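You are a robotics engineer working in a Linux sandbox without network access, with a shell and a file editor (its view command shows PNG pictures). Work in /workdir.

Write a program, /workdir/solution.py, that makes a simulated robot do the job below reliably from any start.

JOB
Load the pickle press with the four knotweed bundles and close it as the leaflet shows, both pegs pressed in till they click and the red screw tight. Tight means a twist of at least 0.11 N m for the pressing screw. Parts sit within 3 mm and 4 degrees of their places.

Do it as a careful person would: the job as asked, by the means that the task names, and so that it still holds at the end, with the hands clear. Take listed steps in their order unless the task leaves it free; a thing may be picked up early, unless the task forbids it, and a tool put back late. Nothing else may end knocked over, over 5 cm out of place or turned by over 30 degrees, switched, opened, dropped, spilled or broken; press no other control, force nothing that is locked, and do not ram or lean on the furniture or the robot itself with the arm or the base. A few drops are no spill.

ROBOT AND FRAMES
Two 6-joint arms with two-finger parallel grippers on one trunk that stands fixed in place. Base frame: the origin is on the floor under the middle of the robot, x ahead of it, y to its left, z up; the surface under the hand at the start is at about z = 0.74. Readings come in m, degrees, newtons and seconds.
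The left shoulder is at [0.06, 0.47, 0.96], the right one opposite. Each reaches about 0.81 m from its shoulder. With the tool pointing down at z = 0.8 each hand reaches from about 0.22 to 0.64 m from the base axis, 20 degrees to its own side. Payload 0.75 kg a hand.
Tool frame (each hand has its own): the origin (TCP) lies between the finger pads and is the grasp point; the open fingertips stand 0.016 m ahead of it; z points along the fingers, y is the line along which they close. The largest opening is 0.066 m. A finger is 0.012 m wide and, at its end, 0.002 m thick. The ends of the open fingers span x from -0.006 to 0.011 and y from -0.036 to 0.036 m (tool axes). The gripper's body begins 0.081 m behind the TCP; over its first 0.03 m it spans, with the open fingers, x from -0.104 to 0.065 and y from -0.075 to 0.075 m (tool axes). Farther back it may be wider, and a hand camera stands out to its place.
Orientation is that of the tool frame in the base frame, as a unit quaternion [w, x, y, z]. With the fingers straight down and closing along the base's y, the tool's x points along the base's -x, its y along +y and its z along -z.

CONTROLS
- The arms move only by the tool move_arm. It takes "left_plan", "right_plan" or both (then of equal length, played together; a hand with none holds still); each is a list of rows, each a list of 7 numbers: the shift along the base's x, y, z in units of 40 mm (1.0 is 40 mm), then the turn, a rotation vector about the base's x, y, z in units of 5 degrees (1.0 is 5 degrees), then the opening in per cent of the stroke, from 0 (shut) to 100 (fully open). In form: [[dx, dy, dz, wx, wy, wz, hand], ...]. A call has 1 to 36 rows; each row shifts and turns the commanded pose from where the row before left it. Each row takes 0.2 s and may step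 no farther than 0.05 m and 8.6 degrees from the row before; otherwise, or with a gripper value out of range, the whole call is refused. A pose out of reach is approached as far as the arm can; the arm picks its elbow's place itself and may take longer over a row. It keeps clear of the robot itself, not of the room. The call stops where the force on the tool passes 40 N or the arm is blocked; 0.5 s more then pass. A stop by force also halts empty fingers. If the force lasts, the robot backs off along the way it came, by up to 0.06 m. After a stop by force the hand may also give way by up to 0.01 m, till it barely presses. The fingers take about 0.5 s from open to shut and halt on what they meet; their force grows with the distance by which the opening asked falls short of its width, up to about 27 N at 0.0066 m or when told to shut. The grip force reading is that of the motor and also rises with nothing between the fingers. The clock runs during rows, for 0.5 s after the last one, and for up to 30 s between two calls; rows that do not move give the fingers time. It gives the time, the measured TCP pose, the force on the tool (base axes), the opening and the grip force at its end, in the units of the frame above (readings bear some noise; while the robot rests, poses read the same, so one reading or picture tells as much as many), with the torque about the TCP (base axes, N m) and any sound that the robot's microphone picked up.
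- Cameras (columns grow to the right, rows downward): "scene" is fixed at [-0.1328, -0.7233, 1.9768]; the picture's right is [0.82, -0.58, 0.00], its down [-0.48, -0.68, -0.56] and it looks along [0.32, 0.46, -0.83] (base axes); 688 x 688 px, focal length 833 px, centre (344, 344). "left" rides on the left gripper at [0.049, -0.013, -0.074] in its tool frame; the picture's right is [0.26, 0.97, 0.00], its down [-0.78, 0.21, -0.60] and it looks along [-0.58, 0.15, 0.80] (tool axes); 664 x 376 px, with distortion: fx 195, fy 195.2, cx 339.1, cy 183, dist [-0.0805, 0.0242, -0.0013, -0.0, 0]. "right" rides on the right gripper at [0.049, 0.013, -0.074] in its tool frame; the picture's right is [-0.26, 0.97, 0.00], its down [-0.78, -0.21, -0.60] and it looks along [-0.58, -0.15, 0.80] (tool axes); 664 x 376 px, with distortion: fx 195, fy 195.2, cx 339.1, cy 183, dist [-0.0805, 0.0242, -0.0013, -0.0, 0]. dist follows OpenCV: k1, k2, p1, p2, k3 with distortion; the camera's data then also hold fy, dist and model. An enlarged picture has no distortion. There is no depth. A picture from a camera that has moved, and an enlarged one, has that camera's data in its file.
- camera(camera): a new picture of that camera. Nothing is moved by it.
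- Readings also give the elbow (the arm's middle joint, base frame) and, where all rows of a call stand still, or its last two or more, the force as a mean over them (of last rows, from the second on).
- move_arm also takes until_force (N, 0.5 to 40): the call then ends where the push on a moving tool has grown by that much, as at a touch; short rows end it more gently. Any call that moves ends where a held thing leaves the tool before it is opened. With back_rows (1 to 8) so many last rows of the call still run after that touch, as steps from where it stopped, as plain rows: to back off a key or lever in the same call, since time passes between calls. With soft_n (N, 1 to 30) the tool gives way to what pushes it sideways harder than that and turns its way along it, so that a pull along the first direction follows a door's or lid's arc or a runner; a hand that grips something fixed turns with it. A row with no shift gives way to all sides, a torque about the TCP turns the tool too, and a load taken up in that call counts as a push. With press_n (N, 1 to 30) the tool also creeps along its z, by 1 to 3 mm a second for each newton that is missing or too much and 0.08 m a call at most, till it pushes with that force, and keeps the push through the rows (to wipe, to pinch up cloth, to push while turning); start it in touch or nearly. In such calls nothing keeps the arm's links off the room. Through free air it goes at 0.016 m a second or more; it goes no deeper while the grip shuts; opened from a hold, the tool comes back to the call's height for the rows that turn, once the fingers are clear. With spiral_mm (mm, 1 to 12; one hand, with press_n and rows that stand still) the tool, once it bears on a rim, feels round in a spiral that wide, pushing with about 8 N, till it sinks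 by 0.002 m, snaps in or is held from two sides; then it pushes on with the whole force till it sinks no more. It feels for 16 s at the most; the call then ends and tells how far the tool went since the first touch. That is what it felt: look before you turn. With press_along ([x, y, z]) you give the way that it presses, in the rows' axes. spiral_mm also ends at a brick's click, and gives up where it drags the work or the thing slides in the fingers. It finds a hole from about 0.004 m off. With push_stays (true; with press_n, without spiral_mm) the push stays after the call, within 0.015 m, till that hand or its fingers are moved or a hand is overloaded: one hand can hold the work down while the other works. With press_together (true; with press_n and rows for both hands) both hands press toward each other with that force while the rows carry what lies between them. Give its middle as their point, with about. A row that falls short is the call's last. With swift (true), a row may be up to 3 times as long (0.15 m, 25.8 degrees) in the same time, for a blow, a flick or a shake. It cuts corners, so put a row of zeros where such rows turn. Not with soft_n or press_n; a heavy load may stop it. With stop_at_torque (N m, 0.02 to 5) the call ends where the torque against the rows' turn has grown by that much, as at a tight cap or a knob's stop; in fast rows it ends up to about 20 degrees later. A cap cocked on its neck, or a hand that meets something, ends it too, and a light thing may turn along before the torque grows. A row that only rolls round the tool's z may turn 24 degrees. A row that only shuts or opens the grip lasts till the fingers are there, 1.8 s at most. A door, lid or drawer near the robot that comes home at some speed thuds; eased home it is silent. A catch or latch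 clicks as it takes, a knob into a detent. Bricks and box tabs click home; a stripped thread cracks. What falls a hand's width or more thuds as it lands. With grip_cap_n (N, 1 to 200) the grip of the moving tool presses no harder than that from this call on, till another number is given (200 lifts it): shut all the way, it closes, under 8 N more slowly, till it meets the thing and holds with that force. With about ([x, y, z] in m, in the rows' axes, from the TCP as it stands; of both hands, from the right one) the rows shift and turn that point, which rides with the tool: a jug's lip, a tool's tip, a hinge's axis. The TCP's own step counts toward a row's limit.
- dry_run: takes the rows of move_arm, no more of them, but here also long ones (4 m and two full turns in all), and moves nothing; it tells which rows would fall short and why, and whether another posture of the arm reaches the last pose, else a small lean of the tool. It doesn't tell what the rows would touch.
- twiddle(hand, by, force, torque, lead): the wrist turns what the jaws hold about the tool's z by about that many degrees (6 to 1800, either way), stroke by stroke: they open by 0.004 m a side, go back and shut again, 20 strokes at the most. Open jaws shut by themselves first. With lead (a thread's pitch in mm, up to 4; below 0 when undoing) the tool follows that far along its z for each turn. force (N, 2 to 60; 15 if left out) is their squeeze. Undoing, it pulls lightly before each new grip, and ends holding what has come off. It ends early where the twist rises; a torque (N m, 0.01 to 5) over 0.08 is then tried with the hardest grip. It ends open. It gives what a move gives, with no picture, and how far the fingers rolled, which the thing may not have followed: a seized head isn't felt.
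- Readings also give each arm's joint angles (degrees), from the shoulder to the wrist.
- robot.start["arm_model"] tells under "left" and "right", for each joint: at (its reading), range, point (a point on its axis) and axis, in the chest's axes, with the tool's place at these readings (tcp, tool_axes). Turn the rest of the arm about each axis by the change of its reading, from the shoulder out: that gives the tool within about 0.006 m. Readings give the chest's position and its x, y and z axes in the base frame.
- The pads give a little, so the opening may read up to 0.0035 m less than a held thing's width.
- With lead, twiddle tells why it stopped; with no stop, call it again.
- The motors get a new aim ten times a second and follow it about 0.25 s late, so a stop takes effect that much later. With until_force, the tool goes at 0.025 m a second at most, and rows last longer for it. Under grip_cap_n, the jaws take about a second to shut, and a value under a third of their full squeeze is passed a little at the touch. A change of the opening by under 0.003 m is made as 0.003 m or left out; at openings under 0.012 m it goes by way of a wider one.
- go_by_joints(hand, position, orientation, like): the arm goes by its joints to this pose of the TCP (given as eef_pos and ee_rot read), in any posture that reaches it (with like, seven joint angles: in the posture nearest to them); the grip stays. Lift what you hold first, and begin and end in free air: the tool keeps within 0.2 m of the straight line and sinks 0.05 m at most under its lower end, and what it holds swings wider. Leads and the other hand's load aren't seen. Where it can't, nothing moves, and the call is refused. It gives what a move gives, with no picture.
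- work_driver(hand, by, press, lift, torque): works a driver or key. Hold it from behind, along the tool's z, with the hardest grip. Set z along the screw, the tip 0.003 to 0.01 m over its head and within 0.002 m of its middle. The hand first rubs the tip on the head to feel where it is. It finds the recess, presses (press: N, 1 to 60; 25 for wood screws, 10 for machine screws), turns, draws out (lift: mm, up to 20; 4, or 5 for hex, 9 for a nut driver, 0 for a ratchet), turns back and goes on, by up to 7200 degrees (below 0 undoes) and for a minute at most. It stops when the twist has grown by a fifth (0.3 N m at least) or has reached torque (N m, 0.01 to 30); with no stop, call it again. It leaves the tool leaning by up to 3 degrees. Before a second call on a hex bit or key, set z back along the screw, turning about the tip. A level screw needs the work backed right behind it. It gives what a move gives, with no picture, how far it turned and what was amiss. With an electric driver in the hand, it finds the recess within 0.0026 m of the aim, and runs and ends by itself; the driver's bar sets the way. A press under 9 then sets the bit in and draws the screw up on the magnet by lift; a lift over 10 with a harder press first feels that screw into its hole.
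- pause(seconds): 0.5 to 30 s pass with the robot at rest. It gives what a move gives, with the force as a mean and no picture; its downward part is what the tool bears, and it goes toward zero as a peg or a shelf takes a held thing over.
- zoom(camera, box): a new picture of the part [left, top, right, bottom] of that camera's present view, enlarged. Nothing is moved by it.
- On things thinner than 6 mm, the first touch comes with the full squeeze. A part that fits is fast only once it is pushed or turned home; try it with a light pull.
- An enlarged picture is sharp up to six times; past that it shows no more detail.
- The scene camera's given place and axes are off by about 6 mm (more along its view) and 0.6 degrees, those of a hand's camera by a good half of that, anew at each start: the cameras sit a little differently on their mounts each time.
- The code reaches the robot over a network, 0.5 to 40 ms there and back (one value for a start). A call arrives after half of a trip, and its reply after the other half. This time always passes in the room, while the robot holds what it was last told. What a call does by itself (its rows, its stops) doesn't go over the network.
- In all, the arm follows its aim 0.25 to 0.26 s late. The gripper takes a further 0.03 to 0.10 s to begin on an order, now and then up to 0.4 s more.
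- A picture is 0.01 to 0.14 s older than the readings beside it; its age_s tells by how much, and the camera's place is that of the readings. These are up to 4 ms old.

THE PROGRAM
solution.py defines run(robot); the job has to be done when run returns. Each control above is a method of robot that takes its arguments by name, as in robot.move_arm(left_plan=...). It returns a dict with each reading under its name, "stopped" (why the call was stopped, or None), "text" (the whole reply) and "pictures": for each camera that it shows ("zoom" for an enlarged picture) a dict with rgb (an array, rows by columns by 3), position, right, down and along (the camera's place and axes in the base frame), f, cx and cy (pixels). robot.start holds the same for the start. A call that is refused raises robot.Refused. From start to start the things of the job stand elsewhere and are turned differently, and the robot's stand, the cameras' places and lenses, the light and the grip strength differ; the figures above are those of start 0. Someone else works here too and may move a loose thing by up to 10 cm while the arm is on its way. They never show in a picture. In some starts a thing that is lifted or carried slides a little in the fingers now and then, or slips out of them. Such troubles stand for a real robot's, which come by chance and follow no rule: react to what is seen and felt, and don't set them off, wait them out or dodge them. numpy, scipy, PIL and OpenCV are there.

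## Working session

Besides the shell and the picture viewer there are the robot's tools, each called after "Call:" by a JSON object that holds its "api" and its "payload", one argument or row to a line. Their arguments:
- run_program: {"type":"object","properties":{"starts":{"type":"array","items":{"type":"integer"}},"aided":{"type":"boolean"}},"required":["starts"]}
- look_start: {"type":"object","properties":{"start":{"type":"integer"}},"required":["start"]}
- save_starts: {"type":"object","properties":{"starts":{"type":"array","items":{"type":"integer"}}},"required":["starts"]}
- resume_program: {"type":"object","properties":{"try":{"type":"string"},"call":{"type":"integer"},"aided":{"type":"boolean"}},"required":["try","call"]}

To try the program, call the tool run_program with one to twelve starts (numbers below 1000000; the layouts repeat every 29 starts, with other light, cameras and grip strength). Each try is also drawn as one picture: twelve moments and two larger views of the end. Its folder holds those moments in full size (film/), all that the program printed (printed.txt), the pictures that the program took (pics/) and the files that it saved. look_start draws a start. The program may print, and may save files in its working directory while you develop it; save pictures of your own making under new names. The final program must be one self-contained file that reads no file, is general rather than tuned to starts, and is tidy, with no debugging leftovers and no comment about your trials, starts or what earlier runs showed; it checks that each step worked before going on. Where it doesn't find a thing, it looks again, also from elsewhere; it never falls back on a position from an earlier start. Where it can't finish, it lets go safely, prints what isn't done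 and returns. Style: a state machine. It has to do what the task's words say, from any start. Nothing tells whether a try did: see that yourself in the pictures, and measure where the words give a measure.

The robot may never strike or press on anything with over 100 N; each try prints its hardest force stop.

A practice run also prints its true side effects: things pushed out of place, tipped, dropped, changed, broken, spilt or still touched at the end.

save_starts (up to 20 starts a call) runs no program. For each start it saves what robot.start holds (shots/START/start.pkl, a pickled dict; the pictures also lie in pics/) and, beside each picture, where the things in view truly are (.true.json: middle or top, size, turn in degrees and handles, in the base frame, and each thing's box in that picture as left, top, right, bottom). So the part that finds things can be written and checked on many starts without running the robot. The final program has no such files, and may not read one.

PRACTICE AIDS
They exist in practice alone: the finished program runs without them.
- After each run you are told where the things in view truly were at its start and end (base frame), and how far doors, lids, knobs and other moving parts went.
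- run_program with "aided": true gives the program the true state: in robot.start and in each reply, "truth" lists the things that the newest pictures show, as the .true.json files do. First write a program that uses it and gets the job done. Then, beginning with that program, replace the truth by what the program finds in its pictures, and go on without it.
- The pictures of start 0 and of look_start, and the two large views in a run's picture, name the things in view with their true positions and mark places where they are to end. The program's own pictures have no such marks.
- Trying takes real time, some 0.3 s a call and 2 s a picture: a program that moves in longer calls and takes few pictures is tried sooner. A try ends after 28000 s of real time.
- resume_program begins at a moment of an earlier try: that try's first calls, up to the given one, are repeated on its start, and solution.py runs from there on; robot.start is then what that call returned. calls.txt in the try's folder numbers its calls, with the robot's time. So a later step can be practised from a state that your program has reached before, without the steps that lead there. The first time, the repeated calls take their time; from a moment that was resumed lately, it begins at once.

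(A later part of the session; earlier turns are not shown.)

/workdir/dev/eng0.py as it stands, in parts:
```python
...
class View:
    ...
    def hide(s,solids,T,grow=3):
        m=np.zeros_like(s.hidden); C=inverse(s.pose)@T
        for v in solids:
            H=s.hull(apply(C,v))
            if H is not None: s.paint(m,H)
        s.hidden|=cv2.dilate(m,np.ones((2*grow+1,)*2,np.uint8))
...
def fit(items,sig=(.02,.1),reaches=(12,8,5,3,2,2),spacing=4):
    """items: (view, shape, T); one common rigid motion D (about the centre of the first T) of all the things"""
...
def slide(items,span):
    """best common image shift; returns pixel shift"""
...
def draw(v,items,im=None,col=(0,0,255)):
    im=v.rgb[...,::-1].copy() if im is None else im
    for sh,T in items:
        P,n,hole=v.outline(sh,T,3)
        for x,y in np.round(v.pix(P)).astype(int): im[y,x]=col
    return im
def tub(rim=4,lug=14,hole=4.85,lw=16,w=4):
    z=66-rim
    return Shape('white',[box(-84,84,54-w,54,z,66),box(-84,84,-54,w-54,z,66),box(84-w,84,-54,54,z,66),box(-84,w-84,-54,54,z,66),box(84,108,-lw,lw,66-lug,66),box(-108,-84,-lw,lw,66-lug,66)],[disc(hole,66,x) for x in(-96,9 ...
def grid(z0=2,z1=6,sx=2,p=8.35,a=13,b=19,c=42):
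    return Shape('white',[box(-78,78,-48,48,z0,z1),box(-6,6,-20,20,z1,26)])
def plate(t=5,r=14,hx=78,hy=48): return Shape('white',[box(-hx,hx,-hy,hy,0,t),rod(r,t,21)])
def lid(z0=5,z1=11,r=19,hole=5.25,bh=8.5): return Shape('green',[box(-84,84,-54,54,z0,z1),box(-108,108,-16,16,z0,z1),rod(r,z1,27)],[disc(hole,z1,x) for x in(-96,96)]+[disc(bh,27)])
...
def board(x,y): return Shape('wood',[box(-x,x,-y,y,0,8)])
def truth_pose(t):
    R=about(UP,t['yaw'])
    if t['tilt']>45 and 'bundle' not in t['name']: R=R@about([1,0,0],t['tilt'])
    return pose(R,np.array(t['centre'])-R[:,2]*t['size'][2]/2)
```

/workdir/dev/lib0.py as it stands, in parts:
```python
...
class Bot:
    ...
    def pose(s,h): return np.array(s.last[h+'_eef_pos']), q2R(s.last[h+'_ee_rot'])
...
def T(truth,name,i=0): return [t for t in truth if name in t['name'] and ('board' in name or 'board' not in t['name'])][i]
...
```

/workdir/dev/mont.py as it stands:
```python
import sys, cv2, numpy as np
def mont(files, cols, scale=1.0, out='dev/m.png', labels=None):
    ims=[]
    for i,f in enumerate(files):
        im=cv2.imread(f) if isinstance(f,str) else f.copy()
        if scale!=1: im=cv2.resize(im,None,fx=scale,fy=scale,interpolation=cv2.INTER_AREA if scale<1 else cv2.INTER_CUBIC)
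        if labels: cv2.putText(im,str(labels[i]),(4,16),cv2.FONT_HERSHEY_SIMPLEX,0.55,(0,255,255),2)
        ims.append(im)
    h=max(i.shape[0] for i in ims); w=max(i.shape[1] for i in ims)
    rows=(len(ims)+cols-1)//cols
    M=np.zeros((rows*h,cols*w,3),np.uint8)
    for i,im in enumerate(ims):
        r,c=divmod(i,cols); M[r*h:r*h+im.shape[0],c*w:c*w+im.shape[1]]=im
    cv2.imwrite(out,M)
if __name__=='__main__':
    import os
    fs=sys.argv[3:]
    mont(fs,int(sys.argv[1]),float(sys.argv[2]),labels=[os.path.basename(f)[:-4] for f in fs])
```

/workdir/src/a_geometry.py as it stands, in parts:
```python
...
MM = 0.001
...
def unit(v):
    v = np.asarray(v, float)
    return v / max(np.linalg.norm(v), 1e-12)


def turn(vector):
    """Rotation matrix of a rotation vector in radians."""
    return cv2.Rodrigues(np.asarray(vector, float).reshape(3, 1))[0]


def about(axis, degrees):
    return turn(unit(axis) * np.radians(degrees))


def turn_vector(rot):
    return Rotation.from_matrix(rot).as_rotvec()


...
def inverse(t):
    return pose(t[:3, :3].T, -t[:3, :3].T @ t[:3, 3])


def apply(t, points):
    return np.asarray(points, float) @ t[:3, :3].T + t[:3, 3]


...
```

Call:
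{"api": "run_program", "payload": {
  "starts": [4,15,18],
  "aided": true
}}

```text
start 4: the program ran to its end; ended at 278 s after 291 calls; force stops 0; side effects: none; picture: runs/009_start4/film.png
truly, at the start (base frame, m): pickle press tub middle [0.409, 0.067, 0.773], turned -143.0 degrees; drain grid middle [0.391, 0.267, 0.761], turned 0.0 degrees; knotweed bundle middle [0.306, 0.415, 0.762], turned 11.0 degrees; knotweed bundle middle [0.364, 0.394, 0.762], turned -2.0 degrees; knotweed bundle middle [0.418, 0.39, 0.762], turned 1.0 degrees; knotweed bundle middle [0.507, 0.439, 0.761], turned 131.0 degrees; pressing plate middle [0.368, -0.116, 0.758], turned 2.0 degrees; pickle press lid middle [0.387, -0.248, 0.761], turned 3.0 degrees; locking peg middle [0.348, -0.361, 0.758], turned -87.0 degrees; locking peg middle [0.539, -0.077, 0.75], turned -104.0 degrees; pressing screw middle [0.337, -0.459, 0.753], turned 33.0 degrees; pickle press board middle [0.386, -0.232, 0.754], turned -87.0 degrees; knotweed bundle board middle [0.391, 0.329, 0.744], turned -90.0 degrees; pickle press leaflet middle [0.679, 0.041, 0.873], turned -89.0 degrees
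truly, at the end (base frame, m): pickle press tub middle [0.409, 0.067, 0.773], turned -143.0 degrees; drain grid middle [0.391, 0.267, 0.761], turned 0.0 degrees; knotweed bundle middle [0.306, 0.415, 0.762], turned 11.0 degrees; knotweed bundle middle [0.364, 0.394, 0.762], turned -2.0 degrees; knotweed bundle middle [0.418, 0.39, 0.762], turned 1.0 degrees; knotweed bundle middle [0.507, 0.439, 0.761], turned 131.0 degrees; pressing plate middle [0.368, -0.116, 0.758], turned 2.0 degrees; pickle press lid middle [0.387, -0.248, 0.761], turned 3.0 degrees; locking peg middle [0.348, -0.361, 0.758], turned -87.0 degrees; locking peg middle [0.539, -0.077, 0.75], turned -104.0 degrees; pressing screw middle [0.337, -0.459, 0.753], turned 33.0 degrees; pickle press board middle [0.386, -0.232, 0.754], turned -87.0 degrees; knotweed bundle board middle [0.391, 0.329, 0.744], turned -90.0 degrees
[-41.30861401 -30.25412132   0.          59.74587868 -41.30861401] [41.3, -2.8, 0.0, 122.7, 0.1, 59.9, 41.4]
[-26. -38.   0.  52. -28.] [26.5, 2.1, 0.0, 124.5, 0.7, 52.9, 27.7]
[-23. -29. -39.  73.   3.] [22.7, 23.0, 0.0, 96.6, 39.1, 72.4, -1.9]
[-32. -26.   0.  64. -28.] [31.8, 22.4, 0.0, 95.0, 0.6, 63.7, 27.7]
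[-27. -33.  -3.  75.  29.] [27.2, 19.2, 0.0, 104.1, 4.5, 75.8, -29.4]
[-23. -26.   0.  64.  34.] [23.1, 20.3, 0.0, 95.3, 1.4, 65.9, -34.4]
[ 44.36198874 -29.90276405   0.          60.09723595  44.36198874] [44.4, -1.1, 0.0, 120.7, -0.2, 60.2, 44.4]
[ 22. -32.   0.  58.  -2.] [21.6, 20.4, 0.0, 101.6, 0.9, 58.1, -2.6]
[ 35. -36.  -5.  54.  34.] [35.0, 9.4, 0.0, 116.5, -4.5, 54.2, 33.0]
[ 34. -33.   0.  57.  86.] [34.8, 21.6, 0.0, 101.2, -1.0, 57.2, 86.9]
[ 14. -38.  23.  75.  65.] [14.5, 22.0, 0.0, 104.7, 22.3, 75.2, 66.2]
[ 41. -29.   0.  61. 142.] [41.2, 21.0, 0.0, 97.7, -1.3, 62.2, 143.3]

start 15: the program ran to its end; ended at 276 s after 290 calls; force stops 0; side effects: none; picture: runs/009_start15/film.png
truly, at the start (base frame, m): pickle press tub middle [0.385, -0.036, 0.773], turned 117.0 degrees; drain grid middle [0.41, 0.166, 0.761], turned 0.0 degrees; knotweed bundle middle [0.329, 0.288, 0.762], turned 2.0 degrees; knotweed bundle middle [0.383, 0.293, 0.762], turned -2.0 degrees; knotweed bundle middle [0.437, 0.289, 0.762], turned 1.0 degrees; knotweed bundle middle [0.512, 0.275, 0.762], turned 78.0 degrees; pressing plate middle [0.41, -0.239, 0.758], turned 0.0 degrees; pickle press lid middle [0.41, -0.359, 0.761], turned 0.0 degrees; locking peg middle [0.554, -0.258, 0.75], turned -2.0 degrees; locking peg middle [0.564, -0.33, 0.75], turned -71.0 degrees; pressing screw middle [0.337, -0.574, 0.753], turned -7.0 degrees; knotweed bundle board middle [0.41, 0.228, 0.744], turned -90.0 degrees; pickle press board middle [0.41, -0.343, 0.754], turned -90.0 degrees; pickle press leaflet middle [0.676, -0.02, 0.873], turned -91.0 degrees
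truly, at the end (base frame, m): pickle press tub middle [0.385, -0.036, 0.773], turned 117.0 degrees; drain grid middle [0.41, 0.166, 0.761], turned 0.0 degrees; knotweed bundle middle [0.329, 0.288, 0.762], turned 2.0 degrees; knotweed bundle middle [0.383, 0.293, 0.762], turned -2.0 degrees; knotweed bundle middle [0.437, 0.289, 0.762], turned 1.0 degrees; knotweed bundle middle [0.512, 0.275, 0.762], turned 78.0 degrees; pressing plate middle [0.41, -0.239, 0.758], turned 0.0 degrees; pickle press lid middle [0.41, -0.359, 0.761], turned 0.0 degrees; locking peg middle [0.554, -0.258, 0.75], turned -2.0 degrees; locking peg middle [0.564, -0.33, 0.75], turned -71.0 degrees; pressing screw middle [0.337, -0.574, 0.753], turned -7.0 degrees; pickle press board middle [0.41, -0.343, 0.754], turned -90.0 degrees; knotweed bundle board middle [0.41, 0.228, 0.744], turned -90.0 degrees
[-50.56720035 -25.52055551   0.          64.47944449 -50.56720035] [50.6, 12.1, 0.0, 103.1, -0.1, 64.7, 50.6]
[-39. -33.   0.  57. -40.] [38.8, 13.6, 0.0, 108.1, 0.3, 57.8, 40.4]
[-32. -21. -39.  73. -10.] [32.4, 34.0, 0.0, 77.8, 39.3, 72.8, 10.3]
[-40. -16.   0.  74. -37.] [40.2, 35.3, 0.0, 71.3, 0.5, 73.3, 36.3]
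[-37. -25.  -6.  82.  20.] [37.3, 31.4, 0.0, 84.1, 7.4, 82.9, -19.3]
[-33. -18.   0.  72.  24.] [32.9, 31.9, 0.0, 75.7, 1.3, 73.6, -24.2]
[ 23.94122105 -31.01071492   0.          58.98928508  23.94122105] [23.6, -8.9, 0.0, 129.5, 0.2, 59.4, 23.4]
[ 14. -37.   0.  53.  71.] [14.4, 4.6, 0.0, 122.6, -0.5, 53.0, 71.1]
[ 13. -40.  -5.  56.  47.] [13.3, 3.0, 0.0, 126.6, -4.7, 56.0, 47.0]
[ 12. -34.   0.  56.  55.] [12.0, 19.9, 0.0, 104.4, -0.4, 55.7, 54.8]
[ 18. -27.   3.  64.  14.] [18.1, 23.1, 0.0, 94.1, 3.5, 63.8, 13.8]
[ 27. -33.   0.  57.  75.] [26.7, 11.1, 0.0, 112.0, -0.5, 57.7, 75.4]

start 18: the program ran to its end; ended at 281 s after 290 calls; force stops 0; side effects: none; picture: runs/009_start18/film.png
truly, at the start (base frame, m): pickle press tub middle [0.389, -0.025, 0.773], turned 13.0 degrees; drain grid middle [0.41, 0.216, 0.761], turned 0.0 degrees; knotweed bundle middle [0.355, 0.464, 0.754], turned -124.0 degrees; knotweed bundle middle [0.383, 0.343, 0.762], turned -2.0 degrees; knotweed bundle middle [0.437, 0.339, 0.762], turned 1.0 degrees; knotweed bundle middle [0.491, 0.341, 0.762], turned -3.0 degrees; pressing plate middle [0.383, -0.195, 0.758], turned -1.0 degrees; pickle press lid middle [0.38, -0.315, 0.761], turned -1.0 degrees; locking peg middle [0.498, -0.152, 0.758], turned -11.0 degrees; locking peg middle [0.639, -0.459, 0.75], turned 124.0 degrees; pressing screw middle [0.336, -0.464, 0.755], turned 22.0 degrees; knotweed bundle board middle [0.41, 0.278, 0.744], turned -90.0 degrees; pickle press leaflet middle [0.675, 0.047, 0.873], turned -92.0 degrees; pickle press board middle [0.381, -0.299, 0.754], turned -91.0 degrees
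truly, at the end (base frame, m): pickle press tub middle [0.389, -0.025, 0.773], turned 13.0 degrees; drain grid middle [0.41, 0.216, 0.761], turned 0.0 degrees; knotweed bundle middle [0.355, 0.464, 0.754], turned -124.0 degrees; knotweed bundle middle [0.383, 0.343, 0.762], turned -2.0 degrees; knotweed bundle middle [0.437, 0.339, 0.762], turned 1.0 degrees; knotweed bundle middle [0.491, 0.341, 0.762], turned -3.0 degrees; pressing plate middle [0.383, -0.195, 0.758], turned -1.0 degrees; pickle press lid middle [0.38, -0.315, 0.761], turned -1.0 degrees; locking peg middle [0.498, -0.152, 0.758], turned -11.0 degrees; locking peg middle [0.639, -0.459, 0.75], turned 124.0 degrees; pressing screw middle [0.336, -0.464, 0.755], turned 22.0 degrees; pickle press board middle [0.381, -0.299, 0.754], turned -91.0 degrees; knotweed bundle board middle [0.41, 0.278, 0.744], turned -90.0 degrees
[-45.45471886 -28.02880427   0.          61.97119573 -45.45471886] [45.6, 4.8, 0.0, 112.6, 0.0, 62.3, 45.8]
[-32. -35.   0.  55. -34.] [32.5, 8.6, 0.0, 115.1, 0.3, 55.6, 34.0]
[-27. -25. -39.  74.  -4.] [27.3, 30.0, 0.0, 85.5, 39.6, 73.1, 4.2]
[-36. -21.   0.  69. -32.] [35.6, 29.9, 0.0, 81.9, 0.7, 69.2, 31.4]
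[-32. -29.  -5.  79.  24.] [31.7, 26.2, 0.0, 93.2, 6.0, 79.3, -25.0]
[-28. -21.   0.  69.  29.] [27.7, 27.8, 0.0, 83.1, 1.3, 70.4, -29.6]
[ 35.16643604 -31.05539112   0.          58.94460888  35.16643604] [34.6, -10.3, 0.0, 130.5, 0.3, 59.6, 34.4]
[ 13. -35.   0.  55. -11.] [12.7, 16.3, 0.0, 107.9, 1.0, 56.2, -11.6]
[ 26. -38.  -5.  51.  25.] [25.2, 2.4, 0.0, 125.5, -4.4, 51.7, 23.7]
[ 26. -37.   0.  53.  78.] [26.6, 15.2, 0.0, 111.4, -0.5, 53.3, 78.7]
[  5. -40.  19.  76.  57.] [4.8, 19.0, 0.0, 110.5, 18.8, 75.5, 58.0]
[ 34. -33.   0.  57. 135.] [34.0, 12.7, 0.0, 110.7, -1.3, 57.1, 136.3]
```

```bash
cd /workdir; ls -d runs/* | tail -3; cat $(ls -d runs/* | tail -1)/printed.txt
```

```text
runs/009_start15
runs/009_start18
runs/009_start4
[-41.30861401 -30.25412132   0.          59.74587868 -41.30861401] [41.3, -2.8, 0.0, 122.7, 0.1, 59.9, 41.4]
[-26. -38.   0.  52. -28.] [26.5, 2.1, 0.0, 124.5, 0.7, 52.9, 27.7]
[-23. -29. -39.  73.   3.] [22.7, 23.0, 0.0, 96.6, 39.1, 72.4, -1.9]
[-32. -26.   0.  64. -28.] [31.8, 22.4, 0.0, 95.0, 0.6, 63.7, 27.7]
[-27. -33.  -3.  75.  29.] [27.2, 19.2, 0.0, 104.1, 4.5, 75.8, -29.4]
[-23. -26.   0.  64.  34.] [23.1, 20.3, 0.0, 95.3, 1.4, 65.9, -34.4]
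[ 44.36198874 -29.90276405   0.          60.09723595  44.36198874] [44.4, -1.1, 0.0, 120.7, -0.2, 60.2, 44.4]
[ 22. -32.   0.  58.  -2.] [21.6, 20.4, 0.0, 101.6, 0.9, 58.1, -2.6]
[ 35. -36.  -5.  54.  34.] [35.0, 9.4, 0.0, 116.5, -4.5, 54.2, 33.0]
[ 34. -33.   0.  57.  86.] [34.8, 21.6, 0.0, 101.2, -1.0, 57.2, 86.9]
[ 14. -38.  23.  75.  65.] [14.5, 22.0, 0.0, 104.7, 22.3, 75.2, 66.2]
[ 41. -29.   0.  61. 142.] [41.2, 21.0, 0.0, 97.7, -1.3, 62.2, 143.3]
```

```bash
cd /workdir; cat >> dev/eng0.py <<'E'
def finger(w,side,grow=0):
    pts=[]
    for s,x0,x1,t in((0,-4.5,7.5,2),(62,-22,30,20),(80,-26,30,22),(110,-20,22,22)):
        pts+=[[x,side*(w*500+y),16-s] for x in(x0-grow,x1+grow) for y in(-grow,t+grow)]
    return np.array(pts,float)*MM
def q2R(q): return Rotation.from_quat([q[1],q[2],q[3],q[0]]).as_matrix()
def tool_of(e,h): return pose(q2R(e['read'][h+'_ee_rot']),e['read'][h+'_eef_pos'])
def mount(h):
    s=1 if h=='left' else -1
    z=unit([-.049,s*.013,.074-.0]); z=unit([-.58,s*.15,.80]); x=unit([s*.26,.97,0]); x=unit(x-z*(x@z))
    return pose(np.stack([x,np.cross(z,x),z],1),[.049,-s*.013,-.074])
SHAPES={'tub':tub(5,13.5,4.75),'grid':grid(3,6.5),'plate':plate(4.5),'lid':lid(5.4,11,19,5.1,8.3),'press board':board(160,115),'bundle board':board(125,110)}
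E
cat > dev/edata.py <<'E'
import sys; sys.path.insert(0,'/workdir/dev')
from eng0 import *
import pickle
from mont import mont
np.set_printoptions(precision=1,suppress=True,linewidth=150)
def get(run):
    L=pickle.load(open(f'runs/{run}/log.pkl','rb')); W=[]
    for n,sh in SHAPES.items():
        t=[t for t in L[0]['truth'] if t['name'].endswith(n)][0]; W.append([sh,truth_pose(t)])
    # refine relative layout in the scene picture
    v=View(L[0]['pic']); it=[(v,sh,T) for sh,T in W]
    out=[]; ims=[]
    for e in L:
        if e['tag'] not in('pose','step'): continue
        h=e['cam']; v=View(e['pic']); tool=v.pose@inverse(mount(h))
        v.hide([finger(.066,s,2) for s in(1,-1)],tool,6)
        it=[(v,sh,T) for sh,T in W if np.linalg.norm(T[:3,3]-tool[:3,3])<.33]
        best=None
        for k in range(2):
            its=it; D0=np.eye(4)
            if k:
                d,_=slide(it,45); Rm=v.pose[:3,:3]@turn([-d[1]/v.f*.7,d[0]/v.f*.7,0])@v.pose[:3,:3].T; c=v.pose[:3,3]; D0=pose(Rm,c-Rm@c); its=[(v,sh,D0@T) for _,sh,T in it]
            D,q,rms,C=fit(its,reaches=(24,16,12,8,5,3,2,2))
            if best is None or q>best[1]: best=(D@D0,q,rms,C)
            if q>.6: break
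        D,q,rms,C=best
        out.append(dict(h=h,tag=e['tag'],read=tool_of(e,h),camread=v.pose.copy(),cam=inverse(D)@v.pose,q=q,rms=rms,j=np.array(e['read'][h+'_joint angles']),cmd=e['cmd'][h],sd=np.sqrt(np.diag(C)) if C is not None else None))
        if len(out)%14==0: ims.append(draw(v,[(sh,D@T) for _,sh,T in it]))
    pickle.dump(out,open(f'dev/e_{run}.pkl','wb')); return out,ims
if __name__=='__main__':
    for run in sys.argv[1:]:
        out,ims=get(run)
    mont(ims[:6],2,1)
    for o in out[:14]+out[40:52]:
        Tt=o['cam']@inverse(o['camread'])@o['read']
        print(o['h'][0],o['tag'],'%.2f %.2f'%(o['q'],o['rms']),'dp',(Tt[:3,3]-o['read'][:3,3])*1000,'dr',np.degrees(turn_vector(Tt[:3,:3]@o['read'][:3,:3].T)),o['j'])
E
time python3 dev/edata.py 009_start15 009_start18 009_start4
```

```text
l pose 0.93 0.36 dp [-5.1 -3.4 -2.2] dr [0.2 1.  2.7] [ 26.5   2.1   0.  124.5   0.7  52.9  27.7]
l pose 0.74 0.34 dp [-6.1 -2.5  3. ] dr [0.3 1.5 1.8] [22.7 23.   0.  96.6 39.1 72.4 -1.9]
l pose 0.88 0.36 dp [-5.1 -0.1 -2.8] dr [-0.2  0.9  2.2] [31.8 22.4  0.  95.   0.6 63.7 27.7]
l pose 0.94 0.35 dp [-6.5  2.5  0.7] dr [0.5 0.8 2.5] [ 27.2  19.2   0.  104.1   4.5  75.8 -29.4]
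l pose 0.89 0.23 dp [-5.1  5.5 -2. ] dr [-0.8  1.1  2.5] [ 23.1  20.3   0.   95.3   1.4  65.9 -34.4]
l pose 0.80 0.47 dp [-1.9  4.4 -2.6] dr [1.2 1.2 2.6] [ 39.9  20.4   0.   94.2  -5.3  70.3 -45.8]
l pose 0.83 0.37 dp [-5.8  4.2 -2.4] dr [-0.1  0.8  2.5] [ 34.3  27.4   0.   83.9   0.8  69.6 -15.7]
l pose 0.88 0.24 dp [-4.6  4.5 -2.1] dr [-0.5  1.3  2.5] [ 25.9  20.8   0.  100.    1.8  58.3 -30. ]
l pose 0.91 0.51 dp [-6.1 -1.2 -2.6] dr [0.  0.7 2.4] [ 26.5  14.1   0.  112.    0.8  54.7  18.6]
l pose 0.92 0.35 dp [ 1.7  1.3 -3.5] dr [-1.1  0.5  2.8] [ 44.4   0.2   0.  137.4 -49.3  35.1 120.9]
l pose 0.95 0.35 dp [-6.  -2.  -2.6] dr [-0.1  0.7  2.5] [ 26.   10.9   0.  105.1   0.5  64.   31.3]
l pose 0.84 0.49 dp [-8.5  1.6 -2.7] dr [-0.9  0.1  2. ] [ 18.3  12.4   0.  113.6   5.9  45.4 -10.6]
l pose 0.95 0.21 dp [-5.4  2.4 -1.8] dr [-0.6  1.1  2.6] [ 30.3  13.5   0.  113.7   1.1  52.9   2.2]
l pose 0.86 0.23 dp [ 3.3  6.3 -4.6] dr [-1.4  1.6  2.2] [ 41.8  16.2   0.  117.7 -58.3  45.8  80.8]
l step 0.91 0.32 dp [-5.7 -1.2 -3.1] dr [0.1 0.7 2.7] [ 35.    9.4   0.  116.1   0.   54.8  35.4]
l step 0.90 0.32 dp [-5.8 -1.1 -3.1] dr [0.1 0.6 2.7] [ 35.    9.4   0.  116.1   0.   54.8  35.4]
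l step 0.90 0.33 dp [-5.8 -1.4 -3. ] dr [0.1 0.7 2.7] [ 34.8   9.4   0.  115.9   0.   54.8  35.3]
l step 0.91 0.32 dp [-5.6 -1.2 -3. ] dr [0.1 0.7 2.7] [ 34.7   9.5   0.  115.5   0.   54.8  35.1]
l step 0.90 0.31 dp [-5.8 -1.2 -3. ] dr [0.1 0.7 2.7] [ 34.7   9.5   0.  115.5   0.   54.8  35.1]
l step 0.90 0.32 dp [-5.8 -1.2 -3. ] dr [0.1 0.7 2.7] [ 34.7   9.5   0.  115.5   0.   54.8  35.1]
l step 0.90 0.33 dp [-5.7 -1.3 -2.9] dr [0.1 0.7 2.7] [ 34.7   9.5   0.  115.7   0.   54.8  35.2]
l step 0.91 0.34 dp [-5.6 -1.2 -2.9] dr [0.1 0.7 2.7] [ 35.1   9.5   0.  116.    0.   54.8  35.5]
l step 0.93 0.35 dp [-5.8 -1.4 -2.7] dr [0.1 0.7 2.7] [ 35.1   9.3   0.  116.4   0.   54.8  35.5]
l step 0.91 0.34 dp [-5.8 -1.3 -3. ] dr [0.1 0.7 2.7] [ 34.9   9.2   0.  116.6   0.   54.7  35.3]
l step 0.90 0.31 dp [-5.7 -1.2 -2.7] dr [0.1 0.7 2.7] [ 34.6   8.9   0.  117.1   0.   54.5  35. ]
l step 0.90 0.34 dp [-5.5 -1.5 -3.1] dr [0.1 0.7 2.7] [ 34.2   8.8   0.  117.2   0.   54.4  34.6]
real	0m10.018s
user	0m10.055s
sys	0m0.140s
```

View /workdir/dev/m.png

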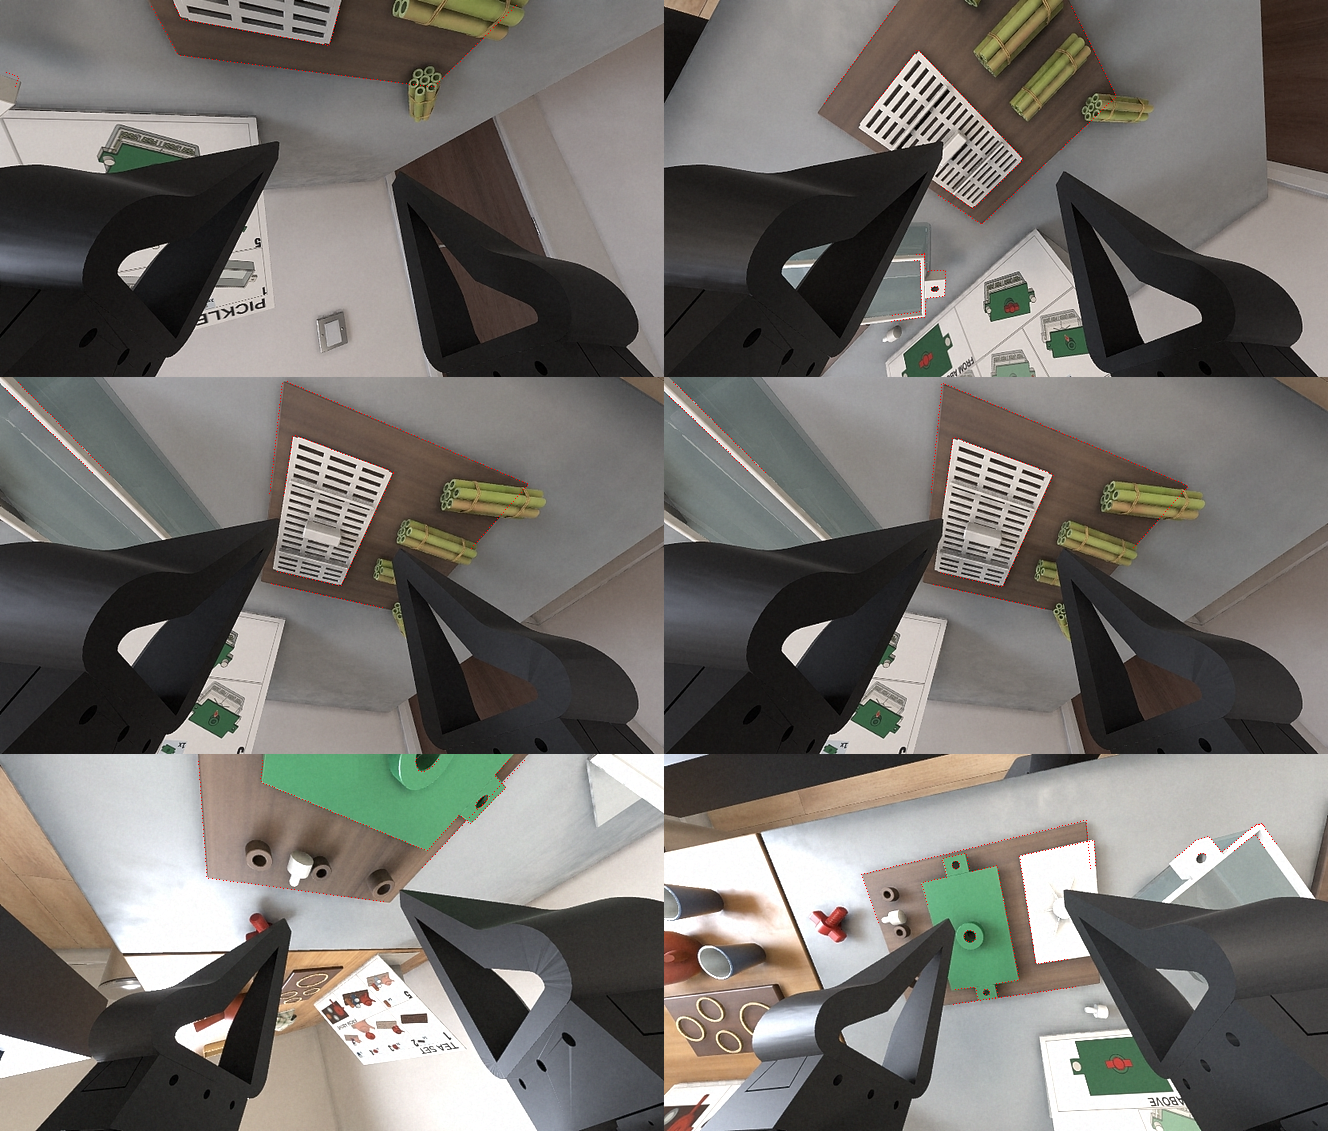

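```bash
cd /workdir; cat > dev/emodel.py <<'E'
import sys; sys.path.insert(0,'/workdir/dev')
from eng0 import *
import pickle
np.set_printoptions(precision=2,suppress=True,linewidth=170)
AM=pickle.load(open('shots/4/start.pkl','rb'))['arm_model']
def chain(h,q):
    m=AM[h]; T=np.eye(4); ax=[];pt=[]
    for i in(0,1,3,4,5,6):
        a=T[:3,:3]@m['axis'][i]; p=apply(T,m['point'][i]); R=about(a,q[i]-m['at'][i]); T=pose(R,p-R@p)@T
        ax.append(a); pt.append(p+[0,0,.96])
    return np.array(ax),np.array(pt),apply(T,m['tcp'])+[0,0,.96]
def feats(o,kind):
    ax,pt,tcp=chain(o['h'],o['j']); c=o['camread'][:3,3]
    J=np.hstack([np.cross(ax,c-pt),ax]).T
    ms=[(1,.8,(pt[1]+pt[2])/2),(2,.6,(pt[2]+pt[3])/2),(3,.4,(pt[3]+pt[4])/2),(4,.3,(pt[4]+pt[5])/2),(5,.6,pt[5]+.3*(tcp-pt[5])-.02*o['read'][:3,0])]
    tau=np.array([sum(ax[i]@np.cross(p-pt[i],[0,0,-9.81*m]) for k,m,p in ms if k>=i) for i in range(6)])
    Rc=o['camread'][:3,:3]; M=np.zeros((6,6)); M[:3,:3]=o['read'][:3,:3]; M[3:,3:]=o['read'][:3,:3]
    B=np.eye(6); B[:3,3:]=np.cross(np.eye(3),c-[.4,0,.75]).T
    F={'mount':M,'off':J,'flex':(J*tau)[:,1:5],'base':B}
    q=np.radians(o['j'][[0,1,3,4,5,6]])
    F['gain']=J*(q-np.radians([0,15,100,0,60,0]))
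    F['sin']=np.hstack([J*np.sin(q),J*np.cos(q)])
    F['sign']=(J*np.tanh(tau/.05))[:,3:]
    return np.hstack([F[k] for k in kind])
for run in ('009_start4','009_start15','009_start18'):
  O=pickle.load(open(f'dev/e_{run}.pkl','rb'))
  for h in('left','right'):
    oo=[o for o in O if o['h']==h and o['tag']=='pose' and o['q']>.7 and o['sd'][3:].max()<.004]
    Y=np.array([np.r_[o['cam'][:3,3]-o['camread'][:3,3],turn_vector(o['cam'][:3,:3]@o['camread'][:3,:3].T)] for o in oo])
    W=np.r_[[1000]*3,[200]*3]
    print(run,h,len(oo),'mean',Y.mean(0)*np.r_[[1000]*3,[57.3]*3],'sd',Y.std(0)*np.r_[[1000]*3,[57.3]*3])
    for kind in(['mount'],['mount','base'],['mount','off'],['mount','off','flex'],['mount','off','flex','base'],['mount','off','flex','base','gain','sign']):
        A=np.array([feats(o,kind) for o in oo]); w=np.ones(len(oo))
        for it in range(5):
            Aw=(A*W[None,:,None]*w[:,None,None]).reshape(-1,A.shape[2]); x=np.linalg.solve(Aw.T@Aw+np.eye(A.shape[2])/.03**2,Aw.T@(Y*W*w[:,None]).ravel())
            r=Y-A@x; w=1/np.sqrt(1+(np.linalg.norm(r*W,axis=1)/3)**2)
        print('   ',kind[-1],1.48*np.median(abs(r),0)*np.r_[[1000]*3,[57.3]*3], (np.r_[x[:3]*1000,x[3:]*57.3].round(1) if kind[-1]=='flex' else ''))
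E
python3 dev/emodel.py
```

```text
009_start4 left 0 mean [nan nan nan nan nan nan] sd [nan nan nan nan nan nan]/workdir/dev/emodel.py:31: RuntimeWarning: Mean of empty slice.
  print(run,h,len(oo),'mean',Y.mean(0)*np.r_[[1000]*3,[57.3]*3],'sd',Y.std(0)*np.r_[[1000]*3,[57.3]*3])
numpy/_core/_methods.py:144: RuntimeWarning: invalid value encountered in scalar divide
  ret = ret.dtype.type(ret / rcount)
numpy/_core/_methods.py:222: RuntimeWarning: Degrees of freedom <= 0 for slice
  ret = _var(a, axis=axis, dtype=dtype, out=out, ddof=ddof,
numpy/_core/_methods.py:180: RuntimeWarning: invalid value encountered in divide
  arrmean = um.true_divide(arrmean, div, out=arrmean,
numpy/_core/_methods.py:214: RuntimeWarning: invalid value encountered in scalar divide
  ret = ret.dtype.type(ret / rcount)
Traceback (most recent call last):
  File "/workdir/dev/emodel.py", line 35, in <module>
    Aw=(A*W[None,:,None]*w[:,None,None]).reshape(-1,A.shape[2]); x=np.linalg.solve(Aw.T@Aw+np.eye(A.shape[2])/.03**2,Aw.T@(Y*W*w[:,None]).ravel())
                                                    ~~~~~~~^^^
IndexError: tuple index out of range
```

```bash
cd /workdir; python3 - <<'E'
import pickle,numpy as np
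O=pickle.load(open('dev/e_009_start4.pkl','rb')); print([ (o['q'].round(2),o['sd'].round(4)) for o in O[:3]])
E
sed -i "s/o\['sd'\]\[3:\].max()<.004/o['sd'][3:].max()<.015/" dev/emodel.py; python3 dev/emodel.py
```

```text
[(np.float64(0.93), array([0.0007, 0.0004, 0.0008, 0.0038, 0.0067, 0.0027])), (np.float64(0.74), array([0.0005, 0.0003, 0.0008, 0.0046, 0.0078, 0.0025])), (np.float64(0.88), array([0.0009, 0.0003, 0.0006, 0.0022, 0.0059, 0.0046]))]
009_start4 left 38 mean [-2.36  2.58 -1.47 -0.09  1.09  2.41] sd [3.5  4.11 1.56 0.53 0.51 0.25]
    mount [1.71 1.8  0.68 0.6  0.67 0.21] 
    base [1.18 1.49 0.93 0.3  0.32 0.15] 
    off [1.13 1.33 0.59 0.29 0.4  0.16] 
    flex [1.11 1.33 0.67 0.29 0.35 0.18] [ 5.1 -2.6  3.9  0.2 -0.2 -1.  -0.3  0.2 -0.4  0.5  1.3  0.9  0.  -0.1  0.2  0.3]
    base [1.09 1.47 0.7  0.3  0.29 0.12] 
    sign [1.01 1.46 0.55 0.33 0.27 0.11] 
009_start4 right 38 mean [ 2.64 -1.9   4.03  1.61  2.55 -3.67] sd [4.5  3.97 3.4  0.41 0.75 0.49]
    mount [2.29 3.84 3.34 2.2  1.93 0.4 ] 
    base [2.07 1.88 3.53 0.66 0.63 0.43] 
    off [2.05 1.77 1.12 0.41 0.63 0.27] 
    flex [2.   1.83 1.5  0.32 0.6  0.28] [ 6.5 -0.6 -5.7  0.3  0.2  0.2 -1.6  0.1 -0.3  3.3  1.1  0.3  0.1 -0.1 -0.6 -0.5]
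    base [1.32 1.06 0.91 0.26 0.44 0.25] 
    sign [1.31 1.25 1.08 0.27 0.43 0.23] 
009_start15 left 37 mean [-4.28 -4.04  3.99 -1.3  -1.71 -2.02] sd [3.5  4.85 1.75 0.66 0.9  0.58]
    mount [4.26 2.83 1.45 1.3  0.67 0.18] 
    base [1.71 1.86 1.96 0.66 0.5  0.2 ] 
    off [1.43 2.33 1.24 0.36 0.5  0.17] 
    flex [1.74 2.   1.2  0.39 0.42 0.16] [ 2.2  3.4 -3.3  0.  -0.1  0.5  1.1 -2.   0.5 -0.1 -2.6 -0.5  0.1  0.3  0.8 -0.3]
    base [1.4  1.75 1.12 0.36 0.43 0.12] 
    sign [1.41 1.71 0.96 0.33 0.42 0.12] 
009_start15 right 39 mean [ 0.41  1.15  0.85  0.6   1.49 -6.31] sd [5.79 4.24 1.65 0.89 1.02 0.49]
    mount [2.43 1.96 0.82 1.05 1.75 0.28] 
    base [2.23 1.55 1.07 0.28 0.5  0.2 ] 
    off [2.34 1.41 0.68 0.27 0.46 0.13] 
    flex [2.23 1.44 0.43 0.27 0.5  0.13] [ 4.4  3.4 -1.5 -0.2 -0.2  2.6 -0.7  1.1 -0.7  1.3  1.3  2.6 -0.  -0.  -0.6 -0.4]
    base [1.94 0.71 0.58 0.27 0.41 0.14] 
    sign [2.07 0.8  0.61 0.25 0.39 0.16] 
009_start18 left 33 mean [ 0.8  -6.8  -6.49  2.16 -1.5  -0.54] sd [3.56 4.48 2.43 0.98 0.6  0.5 ]
    mount [3.76 5.93 2.13 1.85 1.35 0.57] 
    base [1.61 2.5  3.02 0.72 0.36 0.46] 
    off [1.98 2.44 0.84 0.6  0.4  0.2 ] 
    flex [1.87 2.51 0.91 0.57 0.36 0.19] [-4.9  1.9  5.9  0.3  0.1 -1.1  1.4 -0.1 -0.3 -3.  -0.3  1.1  0.   0.1 -0.1 -0.5]
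    base [1.62 1.92 0.93 0.72 0.36 0.16] 
    sign [1.93 1.92 0.83 0.63 0.4  0.2 ] 
009_start18 right 40 mean [-2.22  0.85  1.87  2.8  -0.39 -2.79] sd [4.45 2.3  2.2  0.48 0.73 0.4 ]
    mount [3.21 2.07 1.54 1.88 2.77 0.48] 
    base [3.61 1.83 2.34 0.6  0.75 0.37] 
    off [2.47 1.8  1.22 0.43 0.54 0.15] 
    flex [2.52 1.8  1.25 0.39 0.69 0.15] [ 3.8  0.9 -2.6 -0.1 -0.2  0.2 -1.1 -1.3  1.4  2.9 -2.1  0.1  0.1 -0.  -0.2 -0.4]
    base [2.42 1.46 1.17 0.38 0.51 0.15] 
    sign [2.25 1.55 1.16 0.31 0.49 0.15] 
```

```bash
cd /workdir
cat > dev/lag.py <<'E'
import sys; sys.path.insert(0,'/workdir/dev')
from eng0 import *
import pickle
np.set_printoptions(precision=2,suppress=True,linewidth=170)
SH={'left':np.array([.06,.47,.96]),'right':np.array([.06,-.47,.96])}
def ik(h,T):
    p,R=T[:3,3],T[:3,:3]
    w=p-0.1997*R[:,2]-SH[h]; d=np.linalg.norm(w); az=np.arctan2(w[1],w[0])
    L1,L2=.3059,.3; el=np.arcsin(w[2]/d); pf=el-np.arccos((d*d+L2*L2-L1*L1)/(2*d*L2)); pu=el+np.arccos((d*d-L2*L2+L1*L1)/(2*d*L1))
    F=turn([0,0,az])@turn([0,-pf,0]); z=F.T@R[:,2]; x=F.T@R[:,0]
    q5=np.arccos(z[0]); q4=np.arctan2(z[1],-z[2])
    G=turn([q4,0,0])@turn([0,q5,0]); x=G.T@x
    q6=np.arctan2(x[1],-x[2])
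    return np.degrees([az,pu,pu-pf,q4,q5,q6])
if __name__=='__main__':
  for run in ('009_start4','009_start15','009_start18'):
    O=pickle.load(open(f'dev/e_{run}.pkl','rb'))
    for h in('left','right'):
        oo=[o for o in O if o['h']==h]
        C=np.array([ik(h,pose(o['cmd'][1],o['cmd'][0])) for o in oo]); M=np.array([ik(h,o['read']) for o in oo]); lag=C-M; d=np.diff(C,axis=0)[:39]; l=lag[1:40]
        print(run,h,'up',np.array([np.median(l[d[:,j]>2,j]) for j in range(6)]),'dn',np.array([np.median(l[d[:,j]<-2,j]) for j in range(6)]),'sd',np.array([np.std(l[d[:,j]>2,j]) for j in range(6)]))
  for k in range(40,64): print(C[k]-C[40],lag[k])
E
python3 dev/lag.py
```

```text
009_start4 left up [-0.18  0.43  0.27  1.05 -1.21 -0.21] dn [-0.4  -0.63 -0.18  0.5  -1.62 -0.64] sd [0.24 0.49 0.51 0.46 0.94 0.49]
009_start4 right up [-0.28  1.01  0.73  0.55 -1.05 -0.55] dn [-0.62 -0.07  0.36  0.33 -1.14 -0.66] sd [0.33 0.68 0.77 0.82 1.14 0.99]
009_start15 left up [-0.05  0.85  0.39  1.22 -1.19 -0.04] dn [-0.27 -0.43 -0.09  0.39 -1.37 -0.69] sd [0.25 0.54 0.71 0.68 1.14 0.45]
009_start15 right up [ 0.02  0.47  0.3  -0.02 -0.69  0.35] dn [-0.12 -0.61 -0.48 -0.46 -0.9  -0.04] sd [0.32 0.47 0.42 0.74 0.64 0.68]
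009_start18 left up [-0.22  0.69  0.42  1.19 -1.22 -0.3 ] dn [-0.59 -0.56 -0.18  0.56 -1.49 -0.97] sd [0.24 0.59 0.76 0.46 1.1  0.53]
009_start18 right up [ 0.07  0.08  0.34 -0.05 -0.46 -0.11] dn [-0.06 -0.75 -0.39 -0.37 -0.75  0.09] sd [0.33 0.74 0.52 0.81 0.63 0.63]
[0. 0. 0. 0. 0. 0.] [-0.23 -0.09 -0.01 -0.36 -0.84  0.22]
[-0.17 -0.28 -0.38  0.    0.1  -0.17] [-0.14 -0.39 -0.09 -0.47 -0.74  0.25]
[-0.34 -0.56 -0.76  0.    0.2  -0.34] [-0.24 -0.63 -0.35 -0.4  -0.63  0.11]
[-0.51 -0.84 -1.14  0.    0.31 -0.51] [-0.15 -0.75 -0.25 -0.58 -0.63  0.31]
[-0.34 -0.56 -0.76  0.    0.2  -0.34] [-0.04 -0.46  0.14 -0.46 -0.8   0.34]
[-0.17 -0.28 -0.38  0.    0.1  -0.17] [ 0.12 -0.18  0.5  -0.46 -0.87  0.51]
[0. 0. 0. 0. 0. 0.] [ 0.15  0.1   0.37 -0.41 -0.88  0.51]
[ 0.17  0.28  0.38  0.   -0.1   0.17] [ 0.14  0.3   0.47 -0.55 -0.98  0.59]
[ 0.48  0.12  0.17  0.   -0.04  0.48] [ 0.11  0.03  0.13 -0.49 -0.8   0.52]
[ 0.8  -0.03 -0.04  0.    0.01  0.8 ] [ 0.08 -0.1  -0.06 -0.49 -0.73  0.5 ]
[ 1.1  -0.19 -0.26  0.    0.07  1.1 ] [-0.   -0.22 -0.12 -0.5  -0.8   0.41]
[ 1.41 -0.35 -0.48  0.    0.13  1.41] [ 0.06 -0.42 -0.24 -0.55 -0.72  0.51]
[ 1.1  -0.19 -0.26  0.    0.07  1.1 ] [-0.3  -0.32 -0.08 -0.48 -0.68  0.11]
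[ 0.8  -0.03 -0.04  0.    0.01  0.8 ] [-0.25 -0.13  0.19 -0.48 -0.75  0.15]
[ 0.48  0.12  0.17  0.   -0.04  0.48] [-0.17  0.03  0.36 -0.48 -0.77  0.24]
[ 0.17  0.28  0.38  0.   -0.1   0.17] [-0.23  0.2   0.43 -0.49 -0.93  0.17]
[0.17 0.53 0.23 0.   0.3  0.17] [-0.08  0.42  0.25 -0.49 -0.53  0.21]
[0.17 0.77 0.07 0.   0.69 0.17] [-0.08  0.38  0.09 -0.43 -0.57  0.18]
[ 0.17  1.01 -0.08  0.    1.09  0.17] [-0.12  0.21 -0.06 -0.43 -0.59  0.13]
[ 0.17  1.25 -0.24  0.    1.49  0.17] [-0.07  0.28 -0.08 -0.44 -0.75  0.19]
[ 0.17  1.01 -0.08  0.    1.09  0.17] [-0.01  0.03  0.1  -0.56 -1.13  0.32]
[0.17 0.77 0.07 0.   0.69 0.17] [-0.05 -0.22  0.26 -0.48 -1.17  0.24]
[0.17 0.53 0.23 0.   0.3  0.17] [ 0.02 -0.44  0.41 -0.58 -0.99  0.36]
[ 0.17  0.28  0.38  0.   -0.1   0.17] [-0.06 -0.75  0.42 -0.5  -0.94  0.24]
```

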